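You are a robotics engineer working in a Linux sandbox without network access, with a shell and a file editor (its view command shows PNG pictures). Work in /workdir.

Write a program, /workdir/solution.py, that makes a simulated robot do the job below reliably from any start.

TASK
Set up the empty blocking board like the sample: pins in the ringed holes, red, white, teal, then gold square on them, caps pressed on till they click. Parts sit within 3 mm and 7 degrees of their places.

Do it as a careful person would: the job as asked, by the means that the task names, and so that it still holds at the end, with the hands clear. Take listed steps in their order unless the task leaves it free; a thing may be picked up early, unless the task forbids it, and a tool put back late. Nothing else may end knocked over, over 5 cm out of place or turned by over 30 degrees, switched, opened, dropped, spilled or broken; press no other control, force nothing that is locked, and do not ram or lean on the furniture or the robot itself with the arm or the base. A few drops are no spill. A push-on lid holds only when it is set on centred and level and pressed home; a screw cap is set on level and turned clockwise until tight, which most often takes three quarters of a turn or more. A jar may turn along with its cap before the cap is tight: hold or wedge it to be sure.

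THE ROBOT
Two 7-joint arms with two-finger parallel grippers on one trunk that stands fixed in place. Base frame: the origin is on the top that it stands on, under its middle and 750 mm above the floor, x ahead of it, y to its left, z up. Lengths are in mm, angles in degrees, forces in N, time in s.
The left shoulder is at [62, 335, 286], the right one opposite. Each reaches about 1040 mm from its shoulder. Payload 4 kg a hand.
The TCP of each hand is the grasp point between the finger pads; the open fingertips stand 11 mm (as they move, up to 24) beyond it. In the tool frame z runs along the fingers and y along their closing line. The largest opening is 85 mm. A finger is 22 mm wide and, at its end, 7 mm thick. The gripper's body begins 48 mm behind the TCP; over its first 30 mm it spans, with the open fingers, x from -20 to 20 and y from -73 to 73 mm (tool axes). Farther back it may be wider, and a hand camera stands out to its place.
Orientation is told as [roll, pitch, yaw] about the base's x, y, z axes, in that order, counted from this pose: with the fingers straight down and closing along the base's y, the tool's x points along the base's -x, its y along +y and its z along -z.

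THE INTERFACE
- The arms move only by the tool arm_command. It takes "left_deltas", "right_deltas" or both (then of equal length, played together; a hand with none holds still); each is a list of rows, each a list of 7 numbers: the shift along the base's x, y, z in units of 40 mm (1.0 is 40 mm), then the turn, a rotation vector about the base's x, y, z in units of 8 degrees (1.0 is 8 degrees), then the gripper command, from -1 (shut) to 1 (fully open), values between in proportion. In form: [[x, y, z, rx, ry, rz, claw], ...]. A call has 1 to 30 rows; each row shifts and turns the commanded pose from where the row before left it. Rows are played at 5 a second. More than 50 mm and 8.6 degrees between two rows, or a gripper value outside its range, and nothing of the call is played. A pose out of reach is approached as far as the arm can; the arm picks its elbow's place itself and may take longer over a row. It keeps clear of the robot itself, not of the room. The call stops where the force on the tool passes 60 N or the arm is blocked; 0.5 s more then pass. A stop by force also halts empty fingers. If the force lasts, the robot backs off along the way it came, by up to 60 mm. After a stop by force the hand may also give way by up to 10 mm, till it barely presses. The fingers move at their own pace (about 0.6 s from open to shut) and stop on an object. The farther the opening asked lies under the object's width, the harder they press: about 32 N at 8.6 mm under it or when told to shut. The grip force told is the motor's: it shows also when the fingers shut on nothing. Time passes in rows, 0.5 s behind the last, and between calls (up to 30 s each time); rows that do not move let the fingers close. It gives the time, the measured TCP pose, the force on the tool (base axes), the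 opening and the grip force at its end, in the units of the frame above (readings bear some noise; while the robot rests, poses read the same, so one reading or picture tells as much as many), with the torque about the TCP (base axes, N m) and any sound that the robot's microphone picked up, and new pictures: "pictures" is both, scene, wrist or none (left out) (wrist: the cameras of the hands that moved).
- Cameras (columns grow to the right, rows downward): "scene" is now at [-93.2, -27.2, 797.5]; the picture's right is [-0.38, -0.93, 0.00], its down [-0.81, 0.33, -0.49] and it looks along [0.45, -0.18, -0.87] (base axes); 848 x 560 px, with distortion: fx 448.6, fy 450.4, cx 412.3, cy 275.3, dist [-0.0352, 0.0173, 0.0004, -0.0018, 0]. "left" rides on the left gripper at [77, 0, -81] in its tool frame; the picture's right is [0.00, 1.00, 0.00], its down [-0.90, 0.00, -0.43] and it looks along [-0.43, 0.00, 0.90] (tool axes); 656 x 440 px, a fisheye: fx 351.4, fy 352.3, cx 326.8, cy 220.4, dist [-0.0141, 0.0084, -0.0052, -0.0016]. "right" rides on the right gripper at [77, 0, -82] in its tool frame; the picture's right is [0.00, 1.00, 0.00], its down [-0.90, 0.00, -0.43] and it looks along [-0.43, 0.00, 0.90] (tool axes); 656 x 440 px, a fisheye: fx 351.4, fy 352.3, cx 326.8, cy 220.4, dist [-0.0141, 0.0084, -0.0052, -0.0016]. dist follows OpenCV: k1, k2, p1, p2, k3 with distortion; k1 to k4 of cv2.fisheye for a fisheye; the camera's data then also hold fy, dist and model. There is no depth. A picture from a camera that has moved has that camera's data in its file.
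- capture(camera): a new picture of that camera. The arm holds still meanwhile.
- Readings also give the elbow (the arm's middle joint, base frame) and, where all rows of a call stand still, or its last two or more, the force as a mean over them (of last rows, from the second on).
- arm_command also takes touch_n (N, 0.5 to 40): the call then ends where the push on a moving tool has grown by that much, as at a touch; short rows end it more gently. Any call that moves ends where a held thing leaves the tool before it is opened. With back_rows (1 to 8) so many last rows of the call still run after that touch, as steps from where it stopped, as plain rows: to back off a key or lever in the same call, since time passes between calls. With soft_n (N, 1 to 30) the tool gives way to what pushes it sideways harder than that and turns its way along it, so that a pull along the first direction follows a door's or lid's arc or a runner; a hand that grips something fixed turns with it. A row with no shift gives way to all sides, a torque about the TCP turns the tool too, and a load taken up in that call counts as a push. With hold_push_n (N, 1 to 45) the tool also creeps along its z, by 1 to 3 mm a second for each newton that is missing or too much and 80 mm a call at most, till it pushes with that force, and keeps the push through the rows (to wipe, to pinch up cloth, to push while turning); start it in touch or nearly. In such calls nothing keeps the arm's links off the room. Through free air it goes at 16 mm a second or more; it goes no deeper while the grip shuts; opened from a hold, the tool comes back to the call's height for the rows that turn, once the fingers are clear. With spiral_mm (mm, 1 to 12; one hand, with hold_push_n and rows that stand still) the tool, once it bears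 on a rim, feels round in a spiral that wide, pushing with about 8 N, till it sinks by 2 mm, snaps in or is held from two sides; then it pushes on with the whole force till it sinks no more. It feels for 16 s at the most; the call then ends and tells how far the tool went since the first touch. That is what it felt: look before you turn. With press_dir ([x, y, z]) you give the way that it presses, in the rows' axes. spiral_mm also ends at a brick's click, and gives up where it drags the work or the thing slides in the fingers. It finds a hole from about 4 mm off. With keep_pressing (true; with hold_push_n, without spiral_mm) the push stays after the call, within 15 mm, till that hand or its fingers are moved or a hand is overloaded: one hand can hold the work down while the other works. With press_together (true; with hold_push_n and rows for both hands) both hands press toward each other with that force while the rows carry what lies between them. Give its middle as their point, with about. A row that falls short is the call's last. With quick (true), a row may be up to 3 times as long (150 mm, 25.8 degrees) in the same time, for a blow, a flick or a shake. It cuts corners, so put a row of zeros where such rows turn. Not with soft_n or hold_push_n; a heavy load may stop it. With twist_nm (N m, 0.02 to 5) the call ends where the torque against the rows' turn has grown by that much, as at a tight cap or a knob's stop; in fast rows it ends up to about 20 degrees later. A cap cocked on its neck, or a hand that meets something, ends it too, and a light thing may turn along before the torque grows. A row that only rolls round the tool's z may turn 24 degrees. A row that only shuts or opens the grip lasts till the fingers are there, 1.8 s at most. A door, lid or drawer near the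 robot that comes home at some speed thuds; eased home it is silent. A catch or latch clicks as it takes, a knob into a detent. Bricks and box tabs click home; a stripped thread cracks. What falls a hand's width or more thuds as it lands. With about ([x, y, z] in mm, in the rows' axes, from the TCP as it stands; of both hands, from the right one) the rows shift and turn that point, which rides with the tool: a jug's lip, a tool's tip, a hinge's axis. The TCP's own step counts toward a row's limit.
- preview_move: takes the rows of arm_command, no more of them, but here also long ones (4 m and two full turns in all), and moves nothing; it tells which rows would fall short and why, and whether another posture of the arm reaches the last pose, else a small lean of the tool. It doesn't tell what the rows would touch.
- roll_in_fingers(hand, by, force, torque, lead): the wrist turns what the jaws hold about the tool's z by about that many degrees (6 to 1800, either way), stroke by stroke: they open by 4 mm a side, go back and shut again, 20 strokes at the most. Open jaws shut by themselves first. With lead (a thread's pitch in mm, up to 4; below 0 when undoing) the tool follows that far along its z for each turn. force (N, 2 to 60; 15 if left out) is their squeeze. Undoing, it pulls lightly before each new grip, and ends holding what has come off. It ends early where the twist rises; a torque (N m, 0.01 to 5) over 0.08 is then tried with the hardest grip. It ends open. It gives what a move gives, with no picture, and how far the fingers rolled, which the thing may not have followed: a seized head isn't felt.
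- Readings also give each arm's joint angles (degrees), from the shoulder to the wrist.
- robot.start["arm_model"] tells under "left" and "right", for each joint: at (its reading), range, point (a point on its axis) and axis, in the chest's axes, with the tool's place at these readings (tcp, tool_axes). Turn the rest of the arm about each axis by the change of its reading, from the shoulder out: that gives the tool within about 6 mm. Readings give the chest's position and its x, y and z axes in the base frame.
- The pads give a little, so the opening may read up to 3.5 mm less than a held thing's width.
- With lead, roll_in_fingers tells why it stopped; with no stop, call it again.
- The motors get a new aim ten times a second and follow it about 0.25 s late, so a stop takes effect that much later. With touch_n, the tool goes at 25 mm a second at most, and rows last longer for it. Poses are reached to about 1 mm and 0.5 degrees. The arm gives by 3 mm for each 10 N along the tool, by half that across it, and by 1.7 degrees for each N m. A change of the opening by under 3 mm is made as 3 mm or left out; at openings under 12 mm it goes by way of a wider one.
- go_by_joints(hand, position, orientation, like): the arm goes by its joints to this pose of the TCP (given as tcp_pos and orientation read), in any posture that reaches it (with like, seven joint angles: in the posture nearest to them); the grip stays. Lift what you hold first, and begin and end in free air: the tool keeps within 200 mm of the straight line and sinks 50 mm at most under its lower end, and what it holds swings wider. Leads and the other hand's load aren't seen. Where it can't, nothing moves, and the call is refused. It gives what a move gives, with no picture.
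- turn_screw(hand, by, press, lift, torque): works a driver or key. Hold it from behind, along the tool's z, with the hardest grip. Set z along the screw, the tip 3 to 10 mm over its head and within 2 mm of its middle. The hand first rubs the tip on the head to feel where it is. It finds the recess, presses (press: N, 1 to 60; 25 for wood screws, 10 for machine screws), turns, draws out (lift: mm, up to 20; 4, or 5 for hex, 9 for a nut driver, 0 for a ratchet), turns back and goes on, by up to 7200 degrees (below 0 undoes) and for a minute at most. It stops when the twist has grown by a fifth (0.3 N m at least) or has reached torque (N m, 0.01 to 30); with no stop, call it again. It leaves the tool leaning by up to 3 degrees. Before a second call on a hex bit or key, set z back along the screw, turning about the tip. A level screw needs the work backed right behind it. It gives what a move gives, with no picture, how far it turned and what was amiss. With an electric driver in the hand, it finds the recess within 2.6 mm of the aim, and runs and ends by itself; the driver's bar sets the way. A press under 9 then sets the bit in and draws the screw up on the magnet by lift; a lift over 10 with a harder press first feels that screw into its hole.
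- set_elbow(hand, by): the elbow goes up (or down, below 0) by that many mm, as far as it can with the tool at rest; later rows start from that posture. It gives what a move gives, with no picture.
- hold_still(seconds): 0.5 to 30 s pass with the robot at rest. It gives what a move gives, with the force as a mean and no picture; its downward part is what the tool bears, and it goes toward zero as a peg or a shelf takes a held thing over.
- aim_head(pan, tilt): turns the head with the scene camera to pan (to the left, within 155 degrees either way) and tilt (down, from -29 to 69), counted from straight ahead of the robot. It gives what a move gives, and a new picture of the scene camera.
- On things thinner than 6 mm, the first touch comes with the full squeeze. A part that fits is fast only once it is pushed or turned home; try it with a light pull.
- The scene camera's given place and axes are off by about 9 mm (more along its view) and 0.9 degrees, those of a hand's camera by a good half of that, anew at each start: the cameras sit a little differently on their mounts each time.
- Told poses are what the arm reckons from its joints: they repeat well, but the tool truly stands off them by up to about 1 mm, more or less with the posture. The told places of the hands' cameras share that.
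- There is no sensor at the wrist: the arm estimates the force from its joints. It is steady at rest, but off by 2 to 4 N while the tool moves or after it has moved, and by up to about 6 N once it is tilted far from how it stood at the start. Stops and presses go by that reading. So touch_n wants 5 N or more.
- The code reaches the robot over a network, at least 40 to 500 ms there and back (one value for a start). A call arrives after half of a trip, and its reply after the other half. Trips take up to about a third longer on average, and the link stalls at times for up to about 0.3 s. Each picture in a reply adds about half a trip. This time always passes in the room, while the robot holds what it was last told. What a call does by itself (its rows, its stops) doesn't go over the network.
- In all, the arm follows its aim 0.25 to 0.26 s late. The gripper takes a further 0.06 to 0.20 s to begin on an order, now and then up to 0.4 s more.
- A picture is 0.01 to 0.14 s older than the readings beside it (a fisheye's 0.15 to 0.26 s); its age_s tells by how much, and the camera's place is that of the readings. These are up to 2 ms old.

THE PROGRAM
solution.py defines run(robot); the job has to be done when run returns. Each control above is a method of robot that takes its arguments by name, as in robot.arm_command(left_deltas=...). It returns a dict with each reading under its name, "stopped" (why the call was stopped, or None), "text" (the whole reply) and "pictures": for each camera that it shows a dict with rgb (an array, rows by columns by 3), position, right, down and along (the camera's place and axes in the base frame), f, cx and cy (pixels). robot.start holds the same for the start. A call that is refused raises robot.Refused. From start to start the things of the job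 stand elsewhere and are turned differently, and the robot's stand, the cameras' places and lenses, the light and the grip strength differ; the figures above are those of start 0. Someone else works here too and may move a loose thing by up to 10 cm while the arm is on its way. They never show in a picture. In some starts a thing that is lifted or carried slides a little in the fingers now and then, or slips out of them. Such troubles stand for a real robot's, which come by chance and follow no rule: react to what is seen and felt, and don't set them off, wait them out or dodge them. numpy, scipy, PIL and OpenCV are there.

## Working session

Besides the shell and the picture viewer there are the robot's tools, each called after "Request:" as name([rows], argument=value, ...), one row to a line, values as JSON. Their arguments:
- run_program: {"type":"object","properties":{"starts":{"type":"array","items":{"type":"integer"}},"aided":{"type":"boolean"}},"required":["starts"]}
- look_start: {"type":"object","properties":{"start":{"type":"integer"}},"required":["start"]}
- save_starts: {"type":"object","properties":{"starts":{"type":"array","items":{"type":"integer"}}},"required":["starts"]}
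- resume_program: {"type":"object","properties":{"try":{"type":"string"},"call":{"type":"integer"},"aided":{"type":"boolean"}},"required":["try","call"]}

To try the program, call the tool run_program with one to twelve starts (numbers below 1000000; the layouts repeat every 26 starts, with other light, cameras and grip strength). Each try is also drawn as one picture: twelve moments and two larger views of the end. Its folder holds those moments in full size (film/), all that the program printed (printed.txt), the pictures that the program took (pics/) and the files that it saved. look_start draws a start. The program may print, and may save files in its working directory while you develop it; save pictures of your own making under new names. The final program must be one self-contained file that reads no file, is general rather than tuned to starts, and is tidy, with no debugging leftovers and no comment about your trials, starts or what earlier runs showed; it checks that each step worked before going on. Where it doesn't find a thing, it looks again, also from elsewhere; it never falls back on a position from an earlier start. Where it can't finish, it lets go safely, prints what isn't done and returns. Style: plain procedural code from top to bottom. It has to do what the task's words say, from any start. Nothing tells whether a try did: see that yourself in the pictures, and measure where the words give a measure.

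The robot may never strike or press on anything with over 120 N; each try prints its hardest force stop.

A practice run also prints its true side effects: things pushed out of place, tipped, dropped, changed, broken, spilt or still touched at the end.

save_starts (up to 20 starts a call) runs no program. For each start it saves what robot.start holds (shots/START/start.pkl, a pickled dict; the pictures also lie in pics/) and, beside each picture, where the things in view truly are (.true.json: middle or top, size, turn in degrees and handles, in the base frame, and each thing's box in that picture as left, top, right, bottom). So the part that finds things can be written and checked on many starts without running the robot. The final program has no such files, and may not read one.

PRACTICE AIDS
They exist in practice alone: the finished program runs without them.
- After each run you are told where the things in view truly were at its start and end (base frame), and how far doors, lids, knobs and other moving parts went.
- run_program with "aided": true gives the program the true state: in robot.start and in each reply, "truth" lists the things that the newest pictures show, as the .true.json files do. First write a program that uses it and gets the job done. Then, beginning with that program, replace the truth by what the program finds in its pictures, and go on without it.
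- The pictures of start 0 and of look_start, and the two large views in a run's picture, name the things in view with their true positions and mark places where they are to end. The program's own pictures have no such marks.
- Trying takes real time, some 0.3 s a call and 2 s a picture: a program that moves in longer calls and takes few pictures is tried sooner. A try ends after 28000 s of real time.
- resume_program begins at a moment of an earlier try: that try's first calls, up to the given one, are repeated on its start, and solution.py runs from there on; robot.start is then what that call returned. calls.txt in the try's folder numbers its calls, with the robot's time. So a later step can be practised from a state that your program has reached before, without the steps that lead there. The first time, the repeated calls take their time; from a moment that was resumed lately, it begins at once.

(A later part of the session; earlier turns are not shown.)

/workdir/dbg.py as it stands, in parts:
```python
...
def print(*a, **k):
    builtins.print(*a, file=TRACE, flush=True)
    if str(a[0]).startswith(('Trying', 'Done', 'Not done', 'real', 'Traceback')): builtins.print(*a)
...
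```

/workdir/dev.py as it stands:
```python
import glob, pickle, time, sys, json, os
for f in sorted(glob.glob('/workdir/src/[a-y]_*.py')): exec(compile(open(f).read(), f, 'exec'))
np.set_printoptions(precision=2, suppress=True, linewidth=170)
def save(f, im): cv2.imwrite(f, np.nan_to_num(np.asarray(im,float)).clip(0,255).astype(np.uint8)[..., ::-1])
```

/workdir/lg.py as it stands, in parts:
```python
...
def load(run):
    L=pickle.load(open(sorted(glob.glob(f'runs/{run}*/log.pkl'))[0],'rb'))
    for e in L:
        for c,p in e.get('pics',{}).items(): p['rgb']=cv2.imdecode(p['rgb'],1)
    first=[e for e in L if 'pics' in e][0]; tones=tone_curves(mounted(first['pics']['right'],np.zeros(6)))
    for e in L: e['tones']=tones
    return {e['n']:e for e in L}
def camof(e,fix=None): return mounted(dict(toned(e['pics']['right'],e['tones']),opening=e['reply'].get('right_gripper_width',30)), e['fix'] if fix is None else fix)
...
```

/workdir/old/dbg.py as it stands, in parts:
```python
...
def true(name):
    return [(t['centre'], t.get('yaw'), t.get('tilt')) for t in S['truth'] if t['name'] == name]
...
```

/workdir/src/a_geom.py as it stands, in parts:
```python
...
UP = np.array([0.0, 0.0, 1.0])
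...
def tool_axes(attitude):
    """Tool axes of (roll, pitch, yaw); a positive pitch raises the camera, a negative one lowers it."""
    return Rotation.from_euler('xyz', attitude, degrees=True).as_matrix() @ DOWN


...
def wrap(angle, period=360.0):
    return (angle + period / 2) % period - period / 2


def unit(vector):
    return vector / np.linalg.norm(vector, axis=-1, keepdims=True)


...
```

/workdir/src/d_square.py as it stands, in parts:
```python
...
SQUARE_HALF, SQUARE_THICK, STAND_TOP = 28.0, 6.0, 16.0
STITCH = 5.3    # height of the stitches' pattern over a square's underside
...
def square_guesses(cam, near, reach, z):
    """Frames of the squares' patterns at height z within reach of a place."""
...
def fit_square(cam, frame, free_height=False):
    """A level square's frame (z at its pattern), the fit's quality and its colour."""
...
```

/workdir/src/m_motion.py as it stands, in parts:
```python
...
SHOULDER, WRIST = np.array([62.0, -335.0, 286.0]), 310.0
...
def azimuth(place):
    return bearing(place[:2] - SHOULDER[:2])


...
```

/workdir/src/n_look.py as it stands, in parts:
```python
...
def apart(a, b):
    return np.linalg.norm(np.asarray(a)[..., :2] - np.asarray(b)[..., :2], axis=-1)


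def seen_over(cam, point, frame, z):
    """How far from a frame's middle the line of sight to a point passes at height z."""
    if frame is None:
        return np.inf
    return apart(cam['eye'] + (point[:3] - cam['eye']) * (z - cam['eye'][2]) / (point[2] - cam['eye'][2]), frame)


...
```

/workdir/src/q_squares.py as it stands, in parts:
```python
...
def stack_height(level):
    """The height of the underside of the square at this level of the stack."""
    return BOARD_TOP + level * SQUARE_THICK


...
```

```bash
cd /workdir && cat src/b_board.py src/c_rack.py src/d_square.py src/e_cap.py
```

```text
# --------------------------------------------------------------- the board

def is_wood(rgb):
    r, g, b = np.moveaxis(np.nan_to_num(rgb), -1, 0)
    return (r > 100) & (g > 0.55 * r) & (g < 1.03 * r) & ((b < 0.92 * g) | (g > 225)) & (b > 0.2 * r)


def grid_guesses(cam, near, reach):
    """Frames of the hole grids seen within reach of a place, with their counts of holes."""
    step = 0.8
    spots = placed([near[0], near[1], BOARD_TOP, 0], mesh(reach + 50, reach + 50, step))
    red = np.nan_to_num(colours_at(cam, spots)[..., 0])
    around = cv2.GaussianBlur(red, (0, 0), 1.0)
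    ring = np.full_like(red, 255)
    for du, dv in circle(8) * 7.6 / step:
        ring = np.minimum(ring, ndimage.shift(around, (round(dv), round(du)), order=0))
    score = (ring - disc_mean(red, 2.4 / step)) / (ring + 25)
    rows, cols = peaks(score, 0.14, 11)
    holes = spots[rows, cols, :2][:120] @ [1, 1j]
    lattice = GRID @ [1, 1j] / PITCH
    found = []
    gaps = holes[None] - holes[:, None]
    for i, j in zip(*np.nonzero((np.abs(np.abs(gaps) - PITCH) < 2.6) & (gaps.real > 0))):
        origin, pace = holes[i], gaps[i, j]
        for span in (2.6, 6.0):
            index = (holes - origin) / pace
            cell = np.round(index)
            good = (np.abs(index - cell) < 0.16) & (np.abs(cell) < span)
            origin, pace = np.linalg.lstsq(np.c_[np.ones(good.sum()), cell[good]], holes[good], rcond=None)[0]
            if abs(abs(pace) - PITCH) > 2.6:
                break
        else:
            offset = cell[good][None] - lattice[:, None]
            counts = (np.maximum(abs(offset.real), abs(offset.imag)) < 2.5).sum(1)
            for k in np.nonzero(counts >= max(counts.max(), 5))[0]:
                centre = origin + pace * lattice[k]
                frame = np.array([centre.real, centre.imag, BOARD_TOP, np.degrees(np.angle(pace))])
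                frame[:3] = cam['eye'] + (frame[:3] - cam['eye']) * PITCH / abs(pace)
                wood = is_wood(colours_at(cam, placed(frame, mesh(48, 48, 12)))).mean()
                found.append((counts[k] + 4 * wood, frame))
    found.sort(key=lambda item: -item[0])
    kept = []
    for count, frame in found:
        if all(np.linalg.norm(frame[:2] - other[:2]) > 90 for _, other in kept):
            kept.append((count, frame))
    return kept


def hole_centres(cam, frame, which):
    """Pixels of those holes of the grid whose round edge shows, and their indices."""
    spokes, radii = circle(24), np.arange(1.4, 5.2, 0.15)
    local = GRID[which, None, None] + spokes[:, None] * radii[:, None]
    profiles = sample(cam['rgb'][..., 0], project(cam, placed(frame, local)))
    radius, strength = steepest(profiles, radii)
    kept, centres = [], []
    for k, r, s, profile in zip(which, radius, strength, np.nan_to_num(profiles)):
        use = (s > 0.12 * profile[:, -1].max() + 3) & (profile[:, -1] > 0.55 * profile[:, -1].max())
        design = np.c_[spokes, np.ones(len(spokes))]
        for slack in (0.8, 0.45, 0.3):
            if use.sum() < 18:
                break
            fit = np.linalg.lstsq(design[use], r[use], rcond=None)[0]
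            use &= np.abs(design @ fit - r) < slack
        else:
            if use.sum() >= 18 and -1.1 < fit[2] - HOLE_R < 0.7:
                kept.append(k)
                centres.append(GRID[k] + fit[:2])
    return np.array(kept, int), project(cam, placed(frame, np.reshape(centres, (-1, 2))))


def fit_board(cam, frame, which=np.arange(25)):
    """The board's frame refined on its holes, with the holes used; None if too few agree."""
    for _ in range(3):
        kept, pixels = hole_centres(cam, frame, which)
        if len(kept) < 4:
            return None
        level = frame[2]
        fit = least_squares(lambda f: np.r_[(project(cam, placed(f, GRID[kept])) - pixels).ravel(),
                                            0.03 * (f[2] - level)], frame, loss='soft_l1', f_scale=0.5)
        frame = fit.x
    good = np.linalg.norm(fit.fun[:-1].reshape(-1, 2), axis=1) < 1.8
    if good.sum() < 4 or np.ptp(GRID[kept[good]], axis=0).min() == 0:
        return None
    return frame, kept[good], pixels[good]


def solve_mount(views):
    """The error of the hand camera's mount, from views (picture, frame, holes, pixels) of the board.

    Each view may be off a little by itself, as the arm is. Also gives the board's frame and the worst view's offset."""
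    def misfit(x):
        own = x[10:].reshape(-1, 6)
        out = [x[:3] / 8, x[3:6] / 0.6, [(x[8] - BOARD_TOP) / 0.5], (own / np.repeat([0.5, 0.1], 3)).ravel()]
        for (picture, frame, kept, pixels), extra in zip(views, own):
            board = np.r_[x[6:9], frame[3] + wrap(x[9] - frame[3], 90)]
            out.append((project(mounted(picture, x[:6] + extra), placed(board, GRID[kept])) - pixels).ravel() / 0.25)
        return np.concatenate(out)
    x = least_squares(misfit, np.r_[np.zeros(6), views[0][1], np.zeros(6 * len(views))]).x
    return x[:6], x[6:10], np.linalg.norm(x[10:].reshape(-1, 6)[:, :3], axis=1).max()


# ---------------------------------------------------------------- the rack

RACK_TOP, RACK_HALF = 20.0, np.array([90.0, 25.0])
SLOTS = np.array([(-67.5, 0), (-22.5, 0), (22.5, 0), (67.5, 0)])


def best_rectangle(mask, spots, half, yaws, band=8.0):
    """The frame whose rectangle the mask fills best and least spills out of, with that score."""
    step = np.linalg.norm(spots[0, 1] - spots[0, 0])
    size = np.ceil((np.linalg.norm(half) + 1.5 * band) / step) * step
    plane = mesh(size, size, step)
    best = (-1.0, None)
    for yaw in yaws:
        beyond = (np.abs(plane @ np.array([heading(yaw)[:2], heading(yaw + 90)[:2]]).T) - half).max(-1)
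        inside, outside = beyond < 0, (beyond > 0.25 * band) & (beyond < 1.25 * band)
        kernel = inside / inside.sum() - outside / outside.sum()
        score = cv2.filter2D(mask.astype(np.float32), -1, kernel.astype(np.float32), borderType=cv2.BORDER_CONSTANT)
        at = np.unravel_index(score.argmax(), score.shape)
        if score[at] > best[0]:
            best = (float(score[at]), np.r_[spots[at], yaw])
    return best


def fit_block(cam, frame, half):
    """The frame of a light block on the dark table, seen from above and refined on its outline; the share of that seen."""
    frame = np.array(frame, float)
    for reach, loss in ((12.0, 'soft_l1'), (6.0, 'soft_l1'), (2.5, 'cauchy')):
        offsets = np.linspace(-reach, reach, 41)
        edges = []
        for k in range(4):
            normal = np.round(circle(4)[k])
            depth, length = half[k % 2], half[1 - k % 2]
            along = np.arange(-length + 4, length - 3, 3.0)[:, None] * [-normal[1], normal[0]]
            red = colours_at(cam, placed(frame, along[:, None] + normal * (depth - offsets)[:, None]))[..., 0]
            shift, strength = steepest(np.minimum(red, 200), offsets)
            points = placed(frame, along + normal * (depth - shift)[:, None])
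            edges += [(point[0], point[1], k, depth) for point in points[strength > 10]]
        if len(edges) < 20:
            return frame, 0.0
        edges = np.array(edges)

        def misfit(x):
            a = np.radians(x[2] + 90 * edges[:, 2])
            out = (edges[:, 0] - x[0]) * np.cos(a) + (edges[:, 1] - x[1]) * np.sin(a) - edges[:, 3]
            return np.r_[out - x[3] - x[4] * edges[:, 3] / half[0], 2 * x[3:], 0.02 * (x[:2] - frame[:2])]
        fit = least_squares(misfit, [frame[0], frame[1], frame[3], 0.0, 0.0], loss=loss, f_scale=0.25 * reach)
        frame[[0, 1, 3]] = fit.x[:3]
    good = np.abs(fit.fun[:-4]) < 0.7
    return frame, min(good[edges[:, 2] == k].sum() * 3.0 / (2 * half[1 - k % 2] - 7) for k in range(4))


def rack_guess(cam, near, reach):
    spots = placed([near[0], near[1], RACK_TOP, 0], mesh(reach + 100, reach + 100, 2.5))
    return best_rectangle(is_wood(colours_at(cam, spots)), spots, RACK_HALF, np.arange(0, 180, 4), 12.0)


# ---------------------------------------------------------------- the pins

PIN_R, PIN_LENGTH, PIN_IN_RACK, PIN_FOOT = 3.0, 64.0, 4.0, 6.0
PIN_TOP = PIN_FOOT + PIN_LENGTH


def edge_strength(cam, points, normals):
    """How much the colour changes across an outline at these points, up to 1."""
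    change = colours_at(cam, points + 0.5 * normals) - colours_at(cam, points - 0.5 * normals)
    return np.tanh(np.nan_to_num(np.linalg.norm(change, axis=-1)) / 80)


def pin_foot(cam, foot, forward):
    """Where the foot of a hanging pin shows, at the height at which it is expected; None if it doesn't."""
    side = np.cross(UP, forward)
    shifts = placed(np.r_[0, 0, 0, bearing(forward)], mesh(8, 2.5, 0.125))[..., None, :]
    arc = np.array([heading(bearing(forward) + a) for a in np.linspace(-60, 60, 9)])
    flanks = np.repeat([side, -side], 6, axis=0)
    heights = np.tile(np.arange(1.0, 13.0, 2.0), 2)[:, None] * UP
    end = edge_strength(cam, foot + shifts + PIN_R * arc, arc).mean(-1)
    sides = edge_strength(cam, foot + shifts + PIN_R * flanks + heights, flanks).mean(-1)
    score = cv2.GaussianBlur(np.sqrt(end * sides), (0, 0), 1.5) - 0.02 * np.linalg.norm(shifts[..., 0, :], axis=-1)
    at = np.unravel_index(score.argmax(), score.shape)
    return foot + shifts[at][0] if score[at] > 0.25 else None


# ------------------------------------------------------------- the squares

COLOURS = ('red', 'white', 'teal', 'gold')
SQUARE_HALF, SQUARE_THICK, STAND_TOP = 28.0, 6.0, 16.0
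STITCH = 5.3    # height of the stitches' pattern over a square's underside


def square_pattern(local):
    """How much of the second yarn (ring and flower) lies at these points, and where the pattern counts."""
    a = np.abs(local)
    ring = np.linalg.norm(np.maximum(a - 10.5, 0), axis=-1) + np.minimum(a.max(-1) - 10.5, 0) - 3.3
    inside = np.minimum(np.abs(ring) - 2.4, np.linalg.norm(local, axis=-1) - 5.6)
    counts = (a.max(-1) < 25.5) & (np.linalg.norm(a - PITCH, axis=-1) > 5.5)
    return np.clip(0.5 - inside / 2.4, 0, 1), counts


def yarn_name(rgb):
    r, g, b = rgb + 1
    if r > 1.55 * g:
        return 'red'
    if min(g, b) > 1.2 * r:
        return 'teal'
    return 'gold' if b < 0.66 * g else 'white'


def square_guesses(cam, near, reach, z):
    """Frames of the squares' patterns at height z within reach of a place."""
    step = 1.4
    spots = placed([near[0], near[1], z, 0], mesh(reach + 30, reach + 30, step))
    rgb = cv2.GaussianBlur(np.nan_to_num(colours_at(cam, spots)), (0, 0), 0.8)
    power = (rgb ** 2).sum(-1)
    plane = mesh(25 * step, 25 * step, step)
    yaws, scores = np.arange(0, 90, 6.0), []
    for yaw in yaws:
        pattern, counts = square_pattern(plane @ np.array([heading(yaw)[:2], heading(yaw + 90)[:2]]).T)
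        mean = (counts / counts.sum()).astype(np.float32)
        wave = (pattern - pattern[counts].mean()) / pattern[counts].std() * mean
        spread = cv2.filter2D(power, -1, mean) - (cv2.filter2D(rgb, -1, mean) ** 2).sum(-1)
        scores.append((cv2.filter2D(rgb, -1, wave.astype(np.float32)) ** 2).sum(-1) / (spread + 300))
    scores = np.array(scores)
    rows, cols = peaks(scores.max(0), 0.25, 35)
    return [np.r_[spots[r, c], yaws[scores[:, r, c].argmax()]] for r, c in zip(rows[:8], cols[:8])]


def pattern_misfit(image, cam, points, cells, pattern):
    """What is left of the picture's colours at the points once yarns and shade are fitted, and the main yarn."""
    seen = sample(image, project(cam, points))
    known = np.isfinite(seen).all(-1)
    if known.mean() < 0.6:
        return np.full(seen.size, seen.size ** -0.5), np.zeros(3)
    yarns = np.c_[np.ones(len(pattern)), pattern]
    tones = np.linalg.lstsq(yarns[known], seen[known], rcond=None)[0]
    model = yarns @ tones
    near = np.exp(-0.5 * (np.arange(-25, 26)[:, None] - np.arange(-25, 26)) ** 2 / 6.0 ** 2)
    sums = np.zeros((2, 51, 51))
    sums[:, cells[:, 0], cells[:, 1]] = np.nan_to_num([(seen * model).sum(-1), (model * model).sum(-1) * known])
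    lit, plain = (near @ sums @ near)[:, cells[:, 0], cells[:, 1]]
    evened = seen * (plain / (lit + 1e-6))[:, None]
    tones = np.linalg.lstsq(yarns[known], evened[known], rcond=None)[0]
    rest = np.nan_to_num(evened - yarns @ tones)
    return rest.ravel() / np.sqrt((evened[known].var(0).sum() + 30) * known.sum()), tones[0]


def fit_pattern(cam, points_of, start, steps):
    """Fit a square's pose; points_of(x, local) places its pattern. Gives x, the fit's quality and the colour."""
    local = mesh(25, 25, 1.0).reshape(-1, 2)
    pattern, counts = square_pattern(local)
    local, pattern = local[counts], pattern[counts]
    cells = np.round(local + 25).astype(int)
    x = np.array(start, float)
    scale = cam['f'] / np.linalg.norm(points_of(x, local).mean(0) - cam['eye'])
    for blur in (1.8, 0.9):
        image = cv2.GaussianBlur(cam['rgb'].astype(np.float32), (0, 0), blur * scale)
        for _ in range(12):
            def misfit(y):
                return pattern_misfit(image, cam, points_of(y, local), cells, pattern)[0]
            slopes = np.array([misfit(x + d) - misfit(x - d) for d in np.diag(steps)]).T / 2
            change = np.clip(np.linalg.lstsq(slopes, -misfit(x), rcond=1e-4)[0], -5, 5)
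            x += change * steps
            if np.abs(change).max() < 0.05:
                break
    rest, yarn = pattern_misfit(image, cam, points_of(x, local), cells, pattern)
    return x, 1 - rest @ rest, yarn_name(yarn)


def fit_square(cam, frame, free_height=False):
    """A level square's frame (z at its pattern), the fit's quality and its colour."""
    if free_height:
        return fit_pattern(cam, placed, frame, np.array([0.3, 0.3, 0.6, 0.8]))
    x, quality, name = fit_pattern(cam, lambda y, local: placed(np.insert(y, 2, frame[2]), local),
                                   np.delete(frame, 2), np.array([0.3, 0.3, 0.8]))
    return np.insert(x, 2, frame[2]), quality, name


def tilted(x, local):
    """Base points of plane points in a frame (x, y, z, yaw) that is tipped forward by x[4]."""
    axes = Rotation.from_euler('yz', [x[4], x[3]], degrees=True).as_matrix()
    return x[:3] + local @ axes[:, :2].T


# ---------------------------------------------------------------- the caps

CAP_R, CAP_HALF, CAP_SEATED = 7.0, 8.5, 69.5
CAP_RIMS = ((-8.5, 7.0), (5.0, 7.0), (8.5, 4.5))    # (place along the axis, radius), open end first


def pinkness(rgb):
    """Above zero where the colour is that of a cap."""
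    r, g, b = np.moveaxis(np.asarray(rgb, np.float32), -1, 0)
    return np.minimum.reduce([(r - g) - 0.12 * r - 10, 1.5 * (b - g) - 0.06 * r - 6, 2 * (b - 0.47 * r)])


def cap_blobs(cam):
    """Middle pixel and area of each pink patch."""
    mask = (pinkness(cv2.GaussianBlur(cam['rgb'], (0, 0), 0.7)) > 0).astype(np.uint8)
    mask = cv2.morphologyEx(mask, cv2.MORPH_CLOSE, np.ones((3, 3), np.uint8))
    blobs = []
    for contour in cv2.findContours(mask, cv2.RETR_EXTERNAL, cv2.CHAIN_APPROX_NONE)[0]:
        m = cv2.moments(cv2.convexHull(contour))
        if m['m00'] >= 6:
            blobs.append((np.array([m['m10'], m['m01']]) / m['m00'], m['m00']))
    return blobs


def cap_points(centre, axis):
    side = unit(np.cross(axis, [0.36, 0.48, 0.8] if abs(axis[2]) < 0.6 else [1.0, 0, 0]))
    ring = circle(40) @ np.array([side, np.cross(axis, side)])
    return np.vstack([centre + along * axis + radius * ring for along, radius in CAP_RIMS])


def cap_outline(cam, centre):
    """The convex outline, in pixels, of the cap that is seen about a place, gloss and shade included."""
    scale = cam['f'] / np.linalg.norm(centre - cam['eye'])
    plane = mesh(16, 16, 0.2)
    pixels = project(cam, centre) + plane * scale
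    rgb = cv2.GaussianBlur(np.nan_to_num(sample(cam['rgb'], pixels)), (0, 0), 1.0)
    r, g, b = np.moveaxis(rgb, -1, 0) + 1
    distance = np.linalg.norm(plane, axis=-1)
    mask = (r > 1.12 * g + 16) & (b > 0.96 * g) & (b > 0.36 * r)
    mask &= r - g > 0.42 * ndimage.maximum_filter(r - g, 11)
    light = (g > 140) & (distance > 13)
    blueness = np.percentile((b / g)[light], 80) + 0.07 if light.sum() > 600 else 0.88
    mask |= (g > 140) & (b > max(blueness, 0.88) * g)
    mask = cv2.morphologyEx((mask & (distance < 13)).astype(np.uint8), cv2.MORPH_OPEN, np.ones((5, 5), np.uint8))
    count, labels = cv2.connectedComponents(mask)
    votes = np.bincount(labels[distance < 8], minlength=count + 1)[1:]
    if votes.max() < 600:
        return None
    return cv2.convexHull(pixels[labels == 1 + votes.argmax()].astype(np.float32))[:, 0]


def fit_cap(cams, outlines, pose_of, starts):
    """Fits of a cap to its outlines, the best first; pose_of(x) gives its middle and axis. Each is x and a misfit in mm."""
    directions = circle(48)
    seen = [(outline @ directions.T).max(0) for outline in outlines]
    scales = [cam['f'] / np.linalg.norm(pose_of(starts[0])[0] - cam['eye']) for cam in cams]

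    def misfit(x):
        points = cap_points(*pose_of(x[:-1]))
        return np.concatenate([((project(cam, points) @ directions.T).max(0) - extent) / scale + x[-1]
                               for cam, extent, scale in zip(cams, seen, scales)] + [1.5 * x[-1:]])
    fits = [least_squares(misfit, np.r_[start, 0.0], max_nfev=20) for start in starts]
    return sorted([(fit.x, np.sqrt(np.mean(fit.fun ** 2))) for fit in fits], key=lambda fit: fit[1])


def crossing(cams, pixels):
    """The point nearest to the lines of sight through these pixels."""
    across = [np.eye(3) - np.outer(*[rays(cam, pixel)] * 2) for cam, pixel in zip(cams, pixels)]
    return np.linalg.solve(sum(across), sum(a @ cam['eye'] for a, cam in zip(across, cams)))


def measure_cap(cams, near):
    """The middle of a lying cap and the way its closed end points; None if the pictures don't show one there."""
    outlines = [cap_outline(cam, near) for cam in cams]
    if any(outline is None for outline in outlines):
        return None
    z = min((CAP_R, RACK_TOP + CAP_R), key=lambda level: abs(level - near[2]))
    z = z if abs(z - near[2]) < 5 else near[2]
    fits = fit_cap(cams, outlines, lambda x: (np.r_[x[:2], z], heading(x[2])),
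                   [np.r_[near[:2], yaw] for yaw in range(0, 360, 60)])
    x, misfit = fits[0]
    print('cap', near, x, [round(float(f[1]), 2) for f in fits])
    return (np.r_[x[:2], z], x[2]) if misfit < 0.9 else None
```

```bash
cd /workdir && cat lg.py ed.py pr.sh inhand.py; ls runs | tail -30; nproc; free -g
```

```text
from dev import *
def load(run):
    L=pickle.load(open(sorted(glob.glob(f'runs/{run}*/log.pkl'))[0],'rb'))
    for e in L:
        for c,p in e.get('pics',{}).items(): p['rgb']=cv2.imdecode(p['rgb'],1)
    first=[e for e in L if 'pics' in e][0]; tones=tone_curves(mounted(first['pics']['right'],np.zeros(6)))
    for e in L: e['tones']=tones
    return {e['n']:e for e in L}
def camof(e,fix=None): return mounted(dict(toned(e['pics']['right'],e['tones']),opening=e['reply'].get('right_gripper_width',30)), e['fix'] if fix is None else fix)
def truth(e,name): return [t for t in e['reply'].get('truth') or [] if t['name']==name]
if __name__=='__main__':
    L=load(sys.argv[1]); sc=float(sys.argv[2]); c=[int(v) for v in sys.argv[3].split(',')]; cols=int(sys.argv[4])
    ns=[int(k) for k in sys.argv[5:]] or [n for n in L if 'pics' in L[n]]
    ims=[]
    for k in ns:
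        im=cv2.resize(L[k]['pics']['right']['rgb'][c[1]:c[3],c[0]:c[2]],None,fx=sc,fy=sc,interpolation=cv2.INTER_CUBIC if sc>1 else cv2.INTER_AREA)
        cv2.putText(im,str(k),(4,14),0,0.5,(255,255,0),1); ims.append(im)
    while len(ims)%cols: ims.append(ims[0]*0)
    save('/tmp/a.png',np.vstack([np.hstack(ims[i:i+cols]) for i in range(0,len(ims),cols)]))
def sub(f,a,b,cnt=1):
    f='/workdir/'+f; s=open(f).read(); assert a in s,(f,a); open(f,'w').write(s.replace(a,b,cnt))
def cut(f,a,b,new):
    f='/workdir/'+f; s=open(f).read(); i=s.index(a); j=s.index(b,i) if b else len(s); open(f,'w').write(s[:i]+new+s[j:])
#!/bin/bash
# pr.sh run : compact print
sed -E 's/ J \[[^]]*\]//; s/stopped in row ([0-9]+) \(right hand\): the force on the tool changed.*the  ?/TOUCH /; s/, /,/g' /workdir/runs/$1*/trace.txt | cut -c1-200
from lg import *
names={'pin':'blocking pin','square':'granny square','cap':'pin cap'}
for run in sys.argv[1:]:
    L=pickle.load(open(sorted(glob.glob(f'runs/{run}*/log.pkl'))[0],'rb')); print('==',run)
    for e in L:
        h=e['state'].get('held')
        if 'pics' in e and h and e['reply'].get('truth'):
            p=e['at']+e['axes']@e['state']['point']
            if h=='pin': p=p+[0,0,32]
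            if h=='square': p=p+[0,0,3]
            ts=[t for t in e['reply']['truth'] if t['name']==names[h]]
            if not ts: continue
            t=min(ts,key=lambda t:np.linalg.norm(t['centre']-p))
            d=np.array(t['centre'])-p; yaw=bearing(e['axes'][:,1])-90
            hd=np.array([heading(yaw),heading(yaw+90),UP])
            print(e['n'],h,'off(fwd,side,up)',hd@d,'tilt',t['tilt'],'dyaw %.1f'%wrap(t['yaw']-yaw,90) if h=='square' else '', 'point',e['state']['point'])
003_start0
004_start0
005_start0
006_start0
007_start0
008_start0
009_start0
010_start0
011_start3
012_start1
012_start3
013_start2
013_start4
013_start5
013_start6
013_start7
013_start8
014_start10
014_start2
014_start4
014_start5
014_start6
014_start9
2
               total        used        free      shared  buff/cache   available
Mem:               3           0           3           0           0           3
Swap:              0           0           0
```

```bash
cd /workdir && cat dev.py; grep -n -A14 "no way" runs/014_start6/trace.txt | head -5; grep -n "preview" runs/014_start6/trace.txt | head -8 | cut -c1-420; python3 - <<'E'
import pickle
s=pickle.load(open('shots/0/start.pkl','rb'))
import pprint
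pprint.pprint(s['arm_model']['right'],width=160,compact=True)
E
```

```text
import glob, pickle, time, sys, json, os
for f in sorted(glob.glob('/workdir/src/[a-y]_*.py')): exec(compile(open(f).read(), f, 'exec'))
np.set_printoptions(precision=2, suppress=True, linewidth=170)
def save(f, im): cv2.imwrite(f, np.nan_to_num(np.asarray(im,float)).clip(0,255).astype(np.uint8)[..., ::-1])
129:Trying again: no way was found to reach the place.
130-  #120 get_clear/rise t 193.3 [235.1, -372.2, 174.9] [-0.2, 19.9, 47.9] F [0.5, 1.7, -0.4] w 68.4 0.0 J [21, 6, 14, 134, 14, 57, -148]   
131-  #121 get_clear/take_posture t 199.3 [460.4, -230.3, 280.1] [0.2, 0.0, 150.0] F [-0.7, 1.0, 1.6] w 68.4 0.0 J [9, 16, -7, 93, 2, 71, -46]   
132-  #123 find_square/look_at/travel t 204.0 [234.5, -372.6, 115.1] [-0.3, 20.0, 45.0] F [-0.4, 2.0, 0.3] w 68.4 0.0 J [17, 16, 12, 139, 15, 42, -153]   
133-  #124 capture find_square/look_at/look
115:  #106 preview take_square/best_plan/reachable right hand would fall short: row 2, 3, 4, 5, 6, 7, 8, 9, 10, 11, 12, 13, 14, 15, 16 (row 2: joint 4, 7 at its end (1 is at the shoulder); short by 4.0 mm and 19.0 degrees; another posture of the arm reaches the last pose)
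116:  #107 preview take_square/best_plan/reachable right hand would fall short: row 2, 3, 4, 5, 6, 7, 8, 9, 10, 11, 12, 13, 14, 15, 16 (row 2: joint 4, 7 at its end (1 is at the shoulder); short by 4.0 mm and 19.0 degrees; another posture of the arm reaches the last pose)
117:  #108 preview take_square/best_plan/reachable right hand would fall short: row 12 (row 12: the arm would meet the robot's body; short by 0.0 mm and 5.0 degrees; another posture of the arm reaches the last pose)
118:  #109 preview take_square/best_plan/reachable right hand would fall short: row 2, 3, 4, 5, 6, 7, 8, 9, 10, 11, 12, 13, 14 (row 2: joint 4, 7 at its end (1 is at the shoulder); short by 4.0 mm and 19.0 degrees; another posture of the arm reaches the last pose)
119:  #110 preview take_square/best_plan/reachable right hand would fall short: row 2, 3, 4, 5, 6, 7, 8, 9, 16, 17, 18, 19, 20 (row 2: joint 4, 7 at its end (1 is at the shoulder); short by 3.0 mm and 21.0 degrees; another posture of the arm reaches the last pose)
120:  #111 preview take_square/best_plan/reachable right hand would fall short: row 2, 3, 4, 5, 6, 7, 8, 9, 10, 11, 12, 13, 14 (row 2: joint 4, 7 at its end (1 is at the shoulder); short by 4.0 mm and 19.0 degrees; another posture of the arm reaches the last pose)
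121:  #112 preview take_square/best_plan/reachable right hand would fall short: row 2, 3, 4, 5, 6, 7, 8, 9, 16, 17, 18, 19, 20 (row 2: joint 4, 7 at its end (1 is at the shoulder); short by 3.0 mm and 21.0 degrees; another posture of the arm reaches the last pose)
122:  #113 preview take_square/best_plan/reachable right hand would fall short: row 12 (row 12: the arm would meet the robot's body; short by 0.0 mm and 5.0 degrees; another posture of the arm reaches the last pose)
{'at': [51.27, 22.12, 84.39, 95.86, -22.2, 82.45, -144.25],
 'axis': [[0.0, 0.0, 1.0], [-0.7801, 0.6257, 0.0], [-0.2356, -0.2938, -0.9264], [0.5006, 0.7804, -0.3748], [-0.8046, 0.5791, 0.1312], [0.5842, 0.8116, -0.0002],
          [0.0, 0.0003, 1.0]],
 'point': [[60.0, -330.0, -128.3], [64.2, -333.4, 0.0], [118.7, -275.6, 194.9], [171.5, -208.8, 387.4], [342.4, -324.5, 357.7], [427.7, -385.7, 343.8],
           [427.8, -385.6, 176.4]],
 'range': [[-175.0, 175.0], [-126.0, 126.0], [-175.0, 175.0], [2.0, 145.0], [-175.0, 175.0], [-117.0, 117.0], [-175.0, 175.0]],
 'slides': [False, False, False, False, False, False, False],
 'tcp': [427.8, -385.7, 34.3],
 'tool_axes': [[-1.0, -0.0002, 0.0], [-0.0002, 1.0, -0.0003], [0.0, -0.0003, -1.0]]}
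```

```bash
cd /workdir && cat > tik.py <<'E'
from dev import *
UPPER_ARM, FOREARM = 421.0, 314.0
SWIVELS = np.arange(-60, 61, 10.0)
def twist(start, end, axis):
    return np.degrees(np.arctan2((np.cross(start, end) * axis).sum(-1), (start * end).sum(-1)))
def postures(place, attitude, swivels=SWIVELS):
    axes = tool_axes(attitude)
    span = place - WRIST * axes[:, 2] - SHOULDER
    length, way = np.linalg.norm(span), unit(span)
    along = np.clip((UPPER_ARM ** 2 - FOREARM ** 2 + length ** 2) / (2 * length), 1 - UPPER_ARM, UPPER_ARM - 1)
    side = unit(np.cross(UP, way)); a = np.radians(swivels)[:, None]
    elbow = along * way + np.sqrt(UPPER_ARM ** 2 - along ** 2) * (np.cos(a) * np.cross(way, side) + np.sin(a) * side)
    upper, fore = unit(elbow), unit(span - elbow)
    k2, k4, k6 = unit(np.cross(UP, upper)), unit(np.cross(upper, fore)), unit(np.cross(fore, axes[:, 2]))
    return np.stack([twist(np.array([0,1.,0]), k2, UP), twist(UP, upper, k2), twist(k2, k4, -upper), twist(upper, fore, k4), twist(k4, k6, -fore), twist(fore, axes[:, 2], k6), twist(k6, -axes[:, 1], -axes[:, 2])], -1), elbow+SHOULDER
if __name__=='__main__':
    L=pickle.load(open('runs/014_start9/log.pkl','rb'))
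    for e in L[::14]:
        r=e['reply']
        if 'right_elbow' in r:
            J,E=postures(np.array(r['right_tcp_pos']),np.array(r['right_orientation']),np.arange(-90,90,.5))
            k=np.linalg.norm(E-r['right_elbow'],axis=1).argmin()
            print(e['n'],'sw',k*.5-90,'%.1f'%np.linalg.norm(E[k]-r['right_elbow']),J[k].round(),np.round(r['right_joint angles']))
    for s in range(26):
        T=json.load(open(glob.glob(f'shots/{s}/pics/*scene*.true.json')[0]))
        T=T if isinstance(T,list) else T['things']
        print(s,[(np.round(t['centre'][:2]).astype(int).tolist(),round(float(apart(t['centre'],SHOULDER))),round(float(wrap(t['yaw']-azimuth(np.array(t['centre'])),90)))) for t in T if t['name']=='granny square' and t['centre'][2]<25 and t['centre'][1]<-250])
E
python3 tik.py
```

```text
1 sw 27.5 1.3 [  20.   26.   57.   82.  -21.   84. -143.] [  21.   25.   60.   83.  -21.   84. -142.]
29 sw -10.5 1.4 [  42.   48.  -14.   76.   39.   64. -113.] [  42.   48.  -12.   76.   38.   63. -112.]
43 sw -7.5 1.1 [ 21.  22. -19. 123.  12.  37. -88.] [ 20.  22. -18. 122.  11.  37. -87.]
57 sw -9.0 0.3 [ 19.  28. -18. 118.  15.  36. -88.] [ 19.  28. -17. 118.  14.  36. -86.]
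71 sw -8.5 1.1 [ 20.  28. -17. 118.  14.  35. -88.] [ 20.  28. -16. 118.  13.  35. -86.]
99 sw -8.5 1.7 [  6.  21. -22. 115.  11.  45. -75.] [  6.  22. -20. 115.  10.  45. -74.]
113 sw 14.0 2.7 [  56.   45.   20.  136.    9.   41. -160.] [  56.   44.   22.  137.    9.   40. -158.]
141 sw -51.5 4.5 [-100.   35. -125.  130.   21.   56.   24.] [ 78. -37.  55. 131.  22.  56.  26.]
155 sw -17.0 2.4 [-16.  26. -39. 128.  -8.  27.  85.] [157. -27. 139. 129.  -6.  28.  87.]
169 sw -22.0 4.4 [-42.  40. -35. 130.  27.  39. 140.] [134. -41. 146. 131.  30.  39. 143.]
225 sw -17.5 0.6 [   3.   20.  -46.   97.   34.   78. -118.] [ 175.  -21.  128.   98.   36.   77. -117.]
253 sw -18.5 1.1 [  6.  53. -23.  78.  23.  54. -28.] [  6.  53. -22.  78.  22.  54. -26.]
281 sw 6.0 0.4 [ 49.  15.  21. 138. -24.  14.  24.] [ 50.  14.  24. 139. -27.  14.  29.]
295 sw 9.0 3.2 [  71.   37.   15.  123.   49.   47. -149.] [  71.   36.   16.  124.   49.   46. -148.]
309 sw -4.0 1.4 [-127.    8. -161.  122.    5.   45.   -5.] [ 52.  -8.  20. 123.   4.  45.  -3.]
337 sw 11.0 2.2 [  73.   37.   18.  123.   47.   46. -147.] [  74.   37.   20.  124.   48.   45. -147.]
393 sw -6.5 2.1 [-114.    8. -150.  122.    8.   45.   -9.] [ 65.  -9.  30. 123.   8.  46.  -8.]
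0 [([245, -388], 191, -24), ([372, -377], 313, -32), ([314, -446], 275, -16), ([303, -319], 242, -44)]
1 [([232, -386], 177, -13), ([355, -354], 294, -26), ([310, -432], 266, -9), ([278, -309], 218, -37)]
2 [([236, -362], 176, -18), ([357, -322], 295, -30), ([317, -403], 264, -12), ([277, -282], 221, -41)]
3 [([192, -369], 134, -16), ([315, -337], 253, -31), ([269, -415], 222, -10), ([238, -291], 181, 45)]
4 [([193, -358], 133, -19), ([315, -322], 253, -32), ([271, -401], 219, -11), ([236, -279], 183, 43)]
5 [([175, -372], 119, -16), ([299, -346], 237, -31), ([250, -421], 207, -9), ([224, -297], 166, 43)]
6 [([219, -392], 167, 11), ([322, -317], 261, -13), ([307, -406], 255, 7), ([233, -303], 174, -20)]
7 [([208, -401], 160, -6), ([331, -368], 271, -23), ([286, -446], 250, -4), ([253, -323], 191, -34)]
8 [([192, -323], 131, 18), ([310, -372], 251, 31), ([227, -406], 180, -44), ([275, -289], 218, 11)]
9 [([187, -344], 125, -20), ([306, -299], 247, -32), ([269, -381], 212, -11), ([224, -262], 178, 42)]
10 [([219, -365], 160, -14), ([339, -321], 277, -28), ([301, -403], 248, -9), ([257, -283], 202, -40)]
11 [([230, -375], 173, -32), ([358, -376], 299, -37), ([294, -439], 254, -21), ([294, -312], 233, 39)]
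12 [([193, -337], 131, 43), ([320, -343], 258, 44), ([253, -403], 203, -28), ([259, -276], 206, 25)]
13 [([212, -347], 150, -11), ([323, -286], 266, -27), ([298, -372], 239, -7), ([237, -261], 190, -39)]
14 [([186, -360], 126, -30), ([313, -352], 252, -37), ([254, -419], 210, -17), ([246, -292], 189, 36)]
15 [([241, -367], 182, -28), ([367, -351], 305, -35), ([312, -422], 265, -19), ([296, -296], 237, 43)]
16 [([253, -332], 191, 29), ([376, -364], 315, 35), ([299, -410], 249, -42), ([331, -287], 273, 20)]
17 [([197, -328], 135, 30), ([321, -355], 260, 37), ([245, -404], 196, -36), ([272, -280], 217, 18)]
18 [([204, -329], 142, 24), ([324, -371], 264, 34), ([243, -410], 196, -41), ([286, -290], 228, 15)]
19 [([189, -344], 127, -23), ([310, -303], 250, -34), ([270, -384], 214, -14), ([230, -263], 183, 40)]
20 [([232, -413], 187, 15), ([337, -341], 275, -9), ([321, -429], 276, 10), ([248, -325], 186, -13)]
21 [([188, -323], 127, 34), ([315, -338], 253, 40), ([245, -394], 192, -33), ([259, -267], 208, 20)]
22 [([185, -381], 131, -5), ([306, -340], 244, -25), ([266, -421], 221, -3), ([225, -300], 167, -38)]
23 [([234, -349], 173, 44), ([360, -363], 299, 44), ([290, -419], 243, -31), ([304, -293], 246, 29)]
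24 [([238, -319], 177, 21), ([358, -361], 297, 31), ([277, -400], 225, 43), ([318, -280], 262, 14)]
25 [([257, -366], 197, -39), ([384, -373], 324, -41), ([317, -433], 273, -27), ([323, -306], 263, 36)]
```

```bash
cd /workdir && ./pr.sh 014_start5 | grep -n -A16 "square_candidates" | head -40
```

```text
(no output)
```

```bash
cd /workdir && ./pr.sh 014_start5 | grep -B16 -m1 "Trying again: the red"
```

```text
  #81 set_pin/thread/feel t 133.4 [385.7,-190.5,80.0] [0.0,-0.1,112.7] F [-0.4,1.4,1.4] w 5.9 22.2   
thread [0. 0.] False -8.048852031334846
  #82 set_pin/feel t 135.4 [385.7,-190.3,71.9] [0.0,-0.1,112.7] F [-0.3,0.6,0.8] w 5.9 22.3 TOUCH  
  #83 set_pin/grip t 136.4 [385.7,-190.3,71.8] [0.0,-0.1,112.7] F [-0.3,0.8,0.0] w 20.0 0.0   
  #84 set_pin/rise t 137.6 [385.5,-190.5,115.3] [-0.1,-0.1,112.7] F [-1.2,0.8,0.3] w 20.0 0.1   
  #86 lookouts/look_at/travel t 145.9 [436.4,-184.1,280.4] [-0.2,20.0,119.5] F [-1.0,-0.4,0.5] w 67.5 0.1   
  #87 capture lookouts/look_at/look
  #89 lookouts/look_at/travel t 156.0 [507.5,-7.0,280.2] [0.1,19.9,-120.0] F [0.1,1.1,0.7] w 67.5 0.1   
  #90 capture lookouts/look_at/look
  #91 look_at/best_plan/lift_elbow t 163.6 [506.7,-7.0,280.0] [0.1,19.9,-120.0] F [0.2,0.5,0.5] w 67.5 0.1   
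  #93 lookouts/look_at/travel t 167.8 [285.9,-344.2,280.6] [0.0,20.1,130.1] F [-0.2,-1.0,-0.1] w 68.0 0.0   
  #94 capture lookouts/look_at/look
  #96 lookouts/look_at/travel t 177.7 [613.6,-217.6,280.0] [0.0,19.8,159.8] F [0.5,0.4,0.7] w 67.5 0.0   
  #97 capture lookouts/look_at/look
  #99 lookouts/look_at/travel t 186.5 [292.6,-62.5,280.3] [-0.1,20.1,-160.0] F [0.3,0.6,-1.2] w 67.5 0.0   
  #100 capture lookouts/look_at/look
Trying again: the red square was not found.
```

```bash
cd /workdir && python3 lg.py 014_start5 1 0,0,656,440 2 87 94 && python3 - <<'E'
from lg import *
L=load('014_start5')
for n,spot in ((87,(440,-190)),(94,(290,-350))):
    cam=camof(L[n]); print(L[n]['state'])
    for reach in (230,300):
      t=time.time()
      gs=square_guesses(cam,np.array(spot),reach,STAND_TOP+STITCH); print(time.time()-t)
      for g in gs:
        print(n,g,fit_square(cam,g),[seen_over(cam,g,f,stack_height(3)) for f in (L[n]['state']['sample'],L[n]['state']['board'])])
E
```

```text
{'held': None, 'board': array([ 364.08, -173.53,   21.85,  -84.17]), 'rack': array([551.74, -78.95,  20.  ,  22.52]), 'sample': array([ 119.2 , -167.81,   69.5 ]), 'aim': (array([ 436.42, -183.93,  280.16]), array([ -0.08,  20.  , 119.8 ])), 'point': array([-0.18,  0.38, 66.2 ])}
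6.222193956375122
87 [ 223.4 -297.4   21.3   54. ] (array([ 223.36, -297.84,   21.3 ,   56.46]), np.float64(0.8784931363052152), 'gold') [np.float64(170.92044856517904), np.float64(175.8859598803222)]
87 [ 299.  -347.8   21.3   54. ] (array([ 298.44, -347.77,   21.3 ,   56.33]), np.float64(0.9025078569128239), 'white') [np.float64(255.48239562570117), np.float64(177.018563213804)]
87 [ 248.6 -422.    21.3   54. ] (array([ 248.38, -422.65,   21.3 ,   56.81]), np.float64(0.8629807918728201), 'teal') [np.float64(280.96759378886543), np.float64(260.01732532493054)]
6.825212717056274
87 [ 223.4 -297.4   21.3   54. ] (array([ 223.36, -297.84,   21.3 ,   56.46]), np.float64(0.8784931363052152), 'gold') [np.float64(170.9204485651791), np.float64(175.88595988032372)]
87 [ 299.  -347.8   21.3   54. ] (array([ 298.44, -347.77,   21.3 ,   56.33]), np.float64(0.9025078569128239), 'white') [np.float64(255.48239562570114), np.float64(177.01856321380535)]
87 [ 248.6 -422.    21.3   54. ] (array([ 248.38, -422.65,   21.3 ,   56.81]), np.float64(0.8629807918728201), 'teal') [np.float64(280.96759378886577), np.float64(260.0173253249319)]
87 [ 173.  -373.    21.3   54. ] (array([ 173.34, -373.16,   21.3 ,   56.03]), np.float64(0.7946651781522938), 'red') [np.float64(208.64795186768396), np.float64(260.46640569888245)]
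87 [565.  139.4  21.3  42. ] (array([566.89, 140.84,  21.3 ,  41.45]), np.float64(0.2687892547058286), 'white') [np.float64(526.2639833121374), np.float64(353.22468940290787)]
{'held': None, 'board': array([ 364.08, -173.53,   21.85,  -84.17]), 'rack': array([551.74, -78.95,  20.  ,  22.52]), 'sample': array([ 119.2 , -167.81,   69.5 ]), 'aim': (array([ 285.61, -344.4 ,  280.24]), array([  0.  ,  20.04, 130.04])), 'point': array([-0.18,  0.38, 66.2 ])}
5.987885236740112
94 [ 223.2 -297.8   21.3   54. ] (array([ 223.34, -297.54,   21.3 ,   55.97]), np.float64(0.870726832963921), 'gold') [np.float64(172.28853690405643), np.float64(187.261133223467)]
94 [ 298.8 -346.8   21.3   54. ] (array([ 298.16, -347.24,   21.3 ,   56.06]), np.float64(0.8947133780676845), 'white') [np.float64(254.89229983395364), np.float64(186.3029593352202)]
94 [ 248.4 -422.4   21.3   54. ] (array([ 248.51, -421.72,   21.3 ,   56.69]), np.float64(0.8570812557057945), 'teal') [np.float64(284.6861117990836), np.float64(270.8744097905571)]
94 [  74.8 -201.2   21.3   78. ] (array([  74.28, -201.17,   21.3 ,   80.36]), np.float64(0.30267703088745357), 'white') [np.float64(53.26174571541521), np.float64(279.63172596973345)]
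7.092149019241333
94 [ 223.2 -297.8   21.3   54. ] (array([ 223.34, -297.54,   21.3 ,   55.97]), np.float64(0.870726832963921), 'gold') [np.float64(172.28853690405657), np.float64(187.26113322346853)]
94 [ 298.8 -346.8   21.3   54. ] (array([ 298.16, -347.24,   21.3 ,   56.06]), np.float64(0.8947133780676845), 'white') [np.float64(254.89229983395364), np.float64(186.3029593352216)]
94 [ 248.4 -422.4   21.3   54. ] (array([ 248.51, -421.72,   21.3 ,   56.69]), np.float64(0.8570812557057945), 'teal') [np.float64(284.6861117990841), np.float64(270.8744097905585)]
94 [  74.8 -201.2   21.3   78. ] (array([  74.28, -201.17,   21.3 ,   80.36]), np.float64(0.30267703088745357), 'white') [np.float64(53.2617457154167), np.float64(279.63172596973476)]
```

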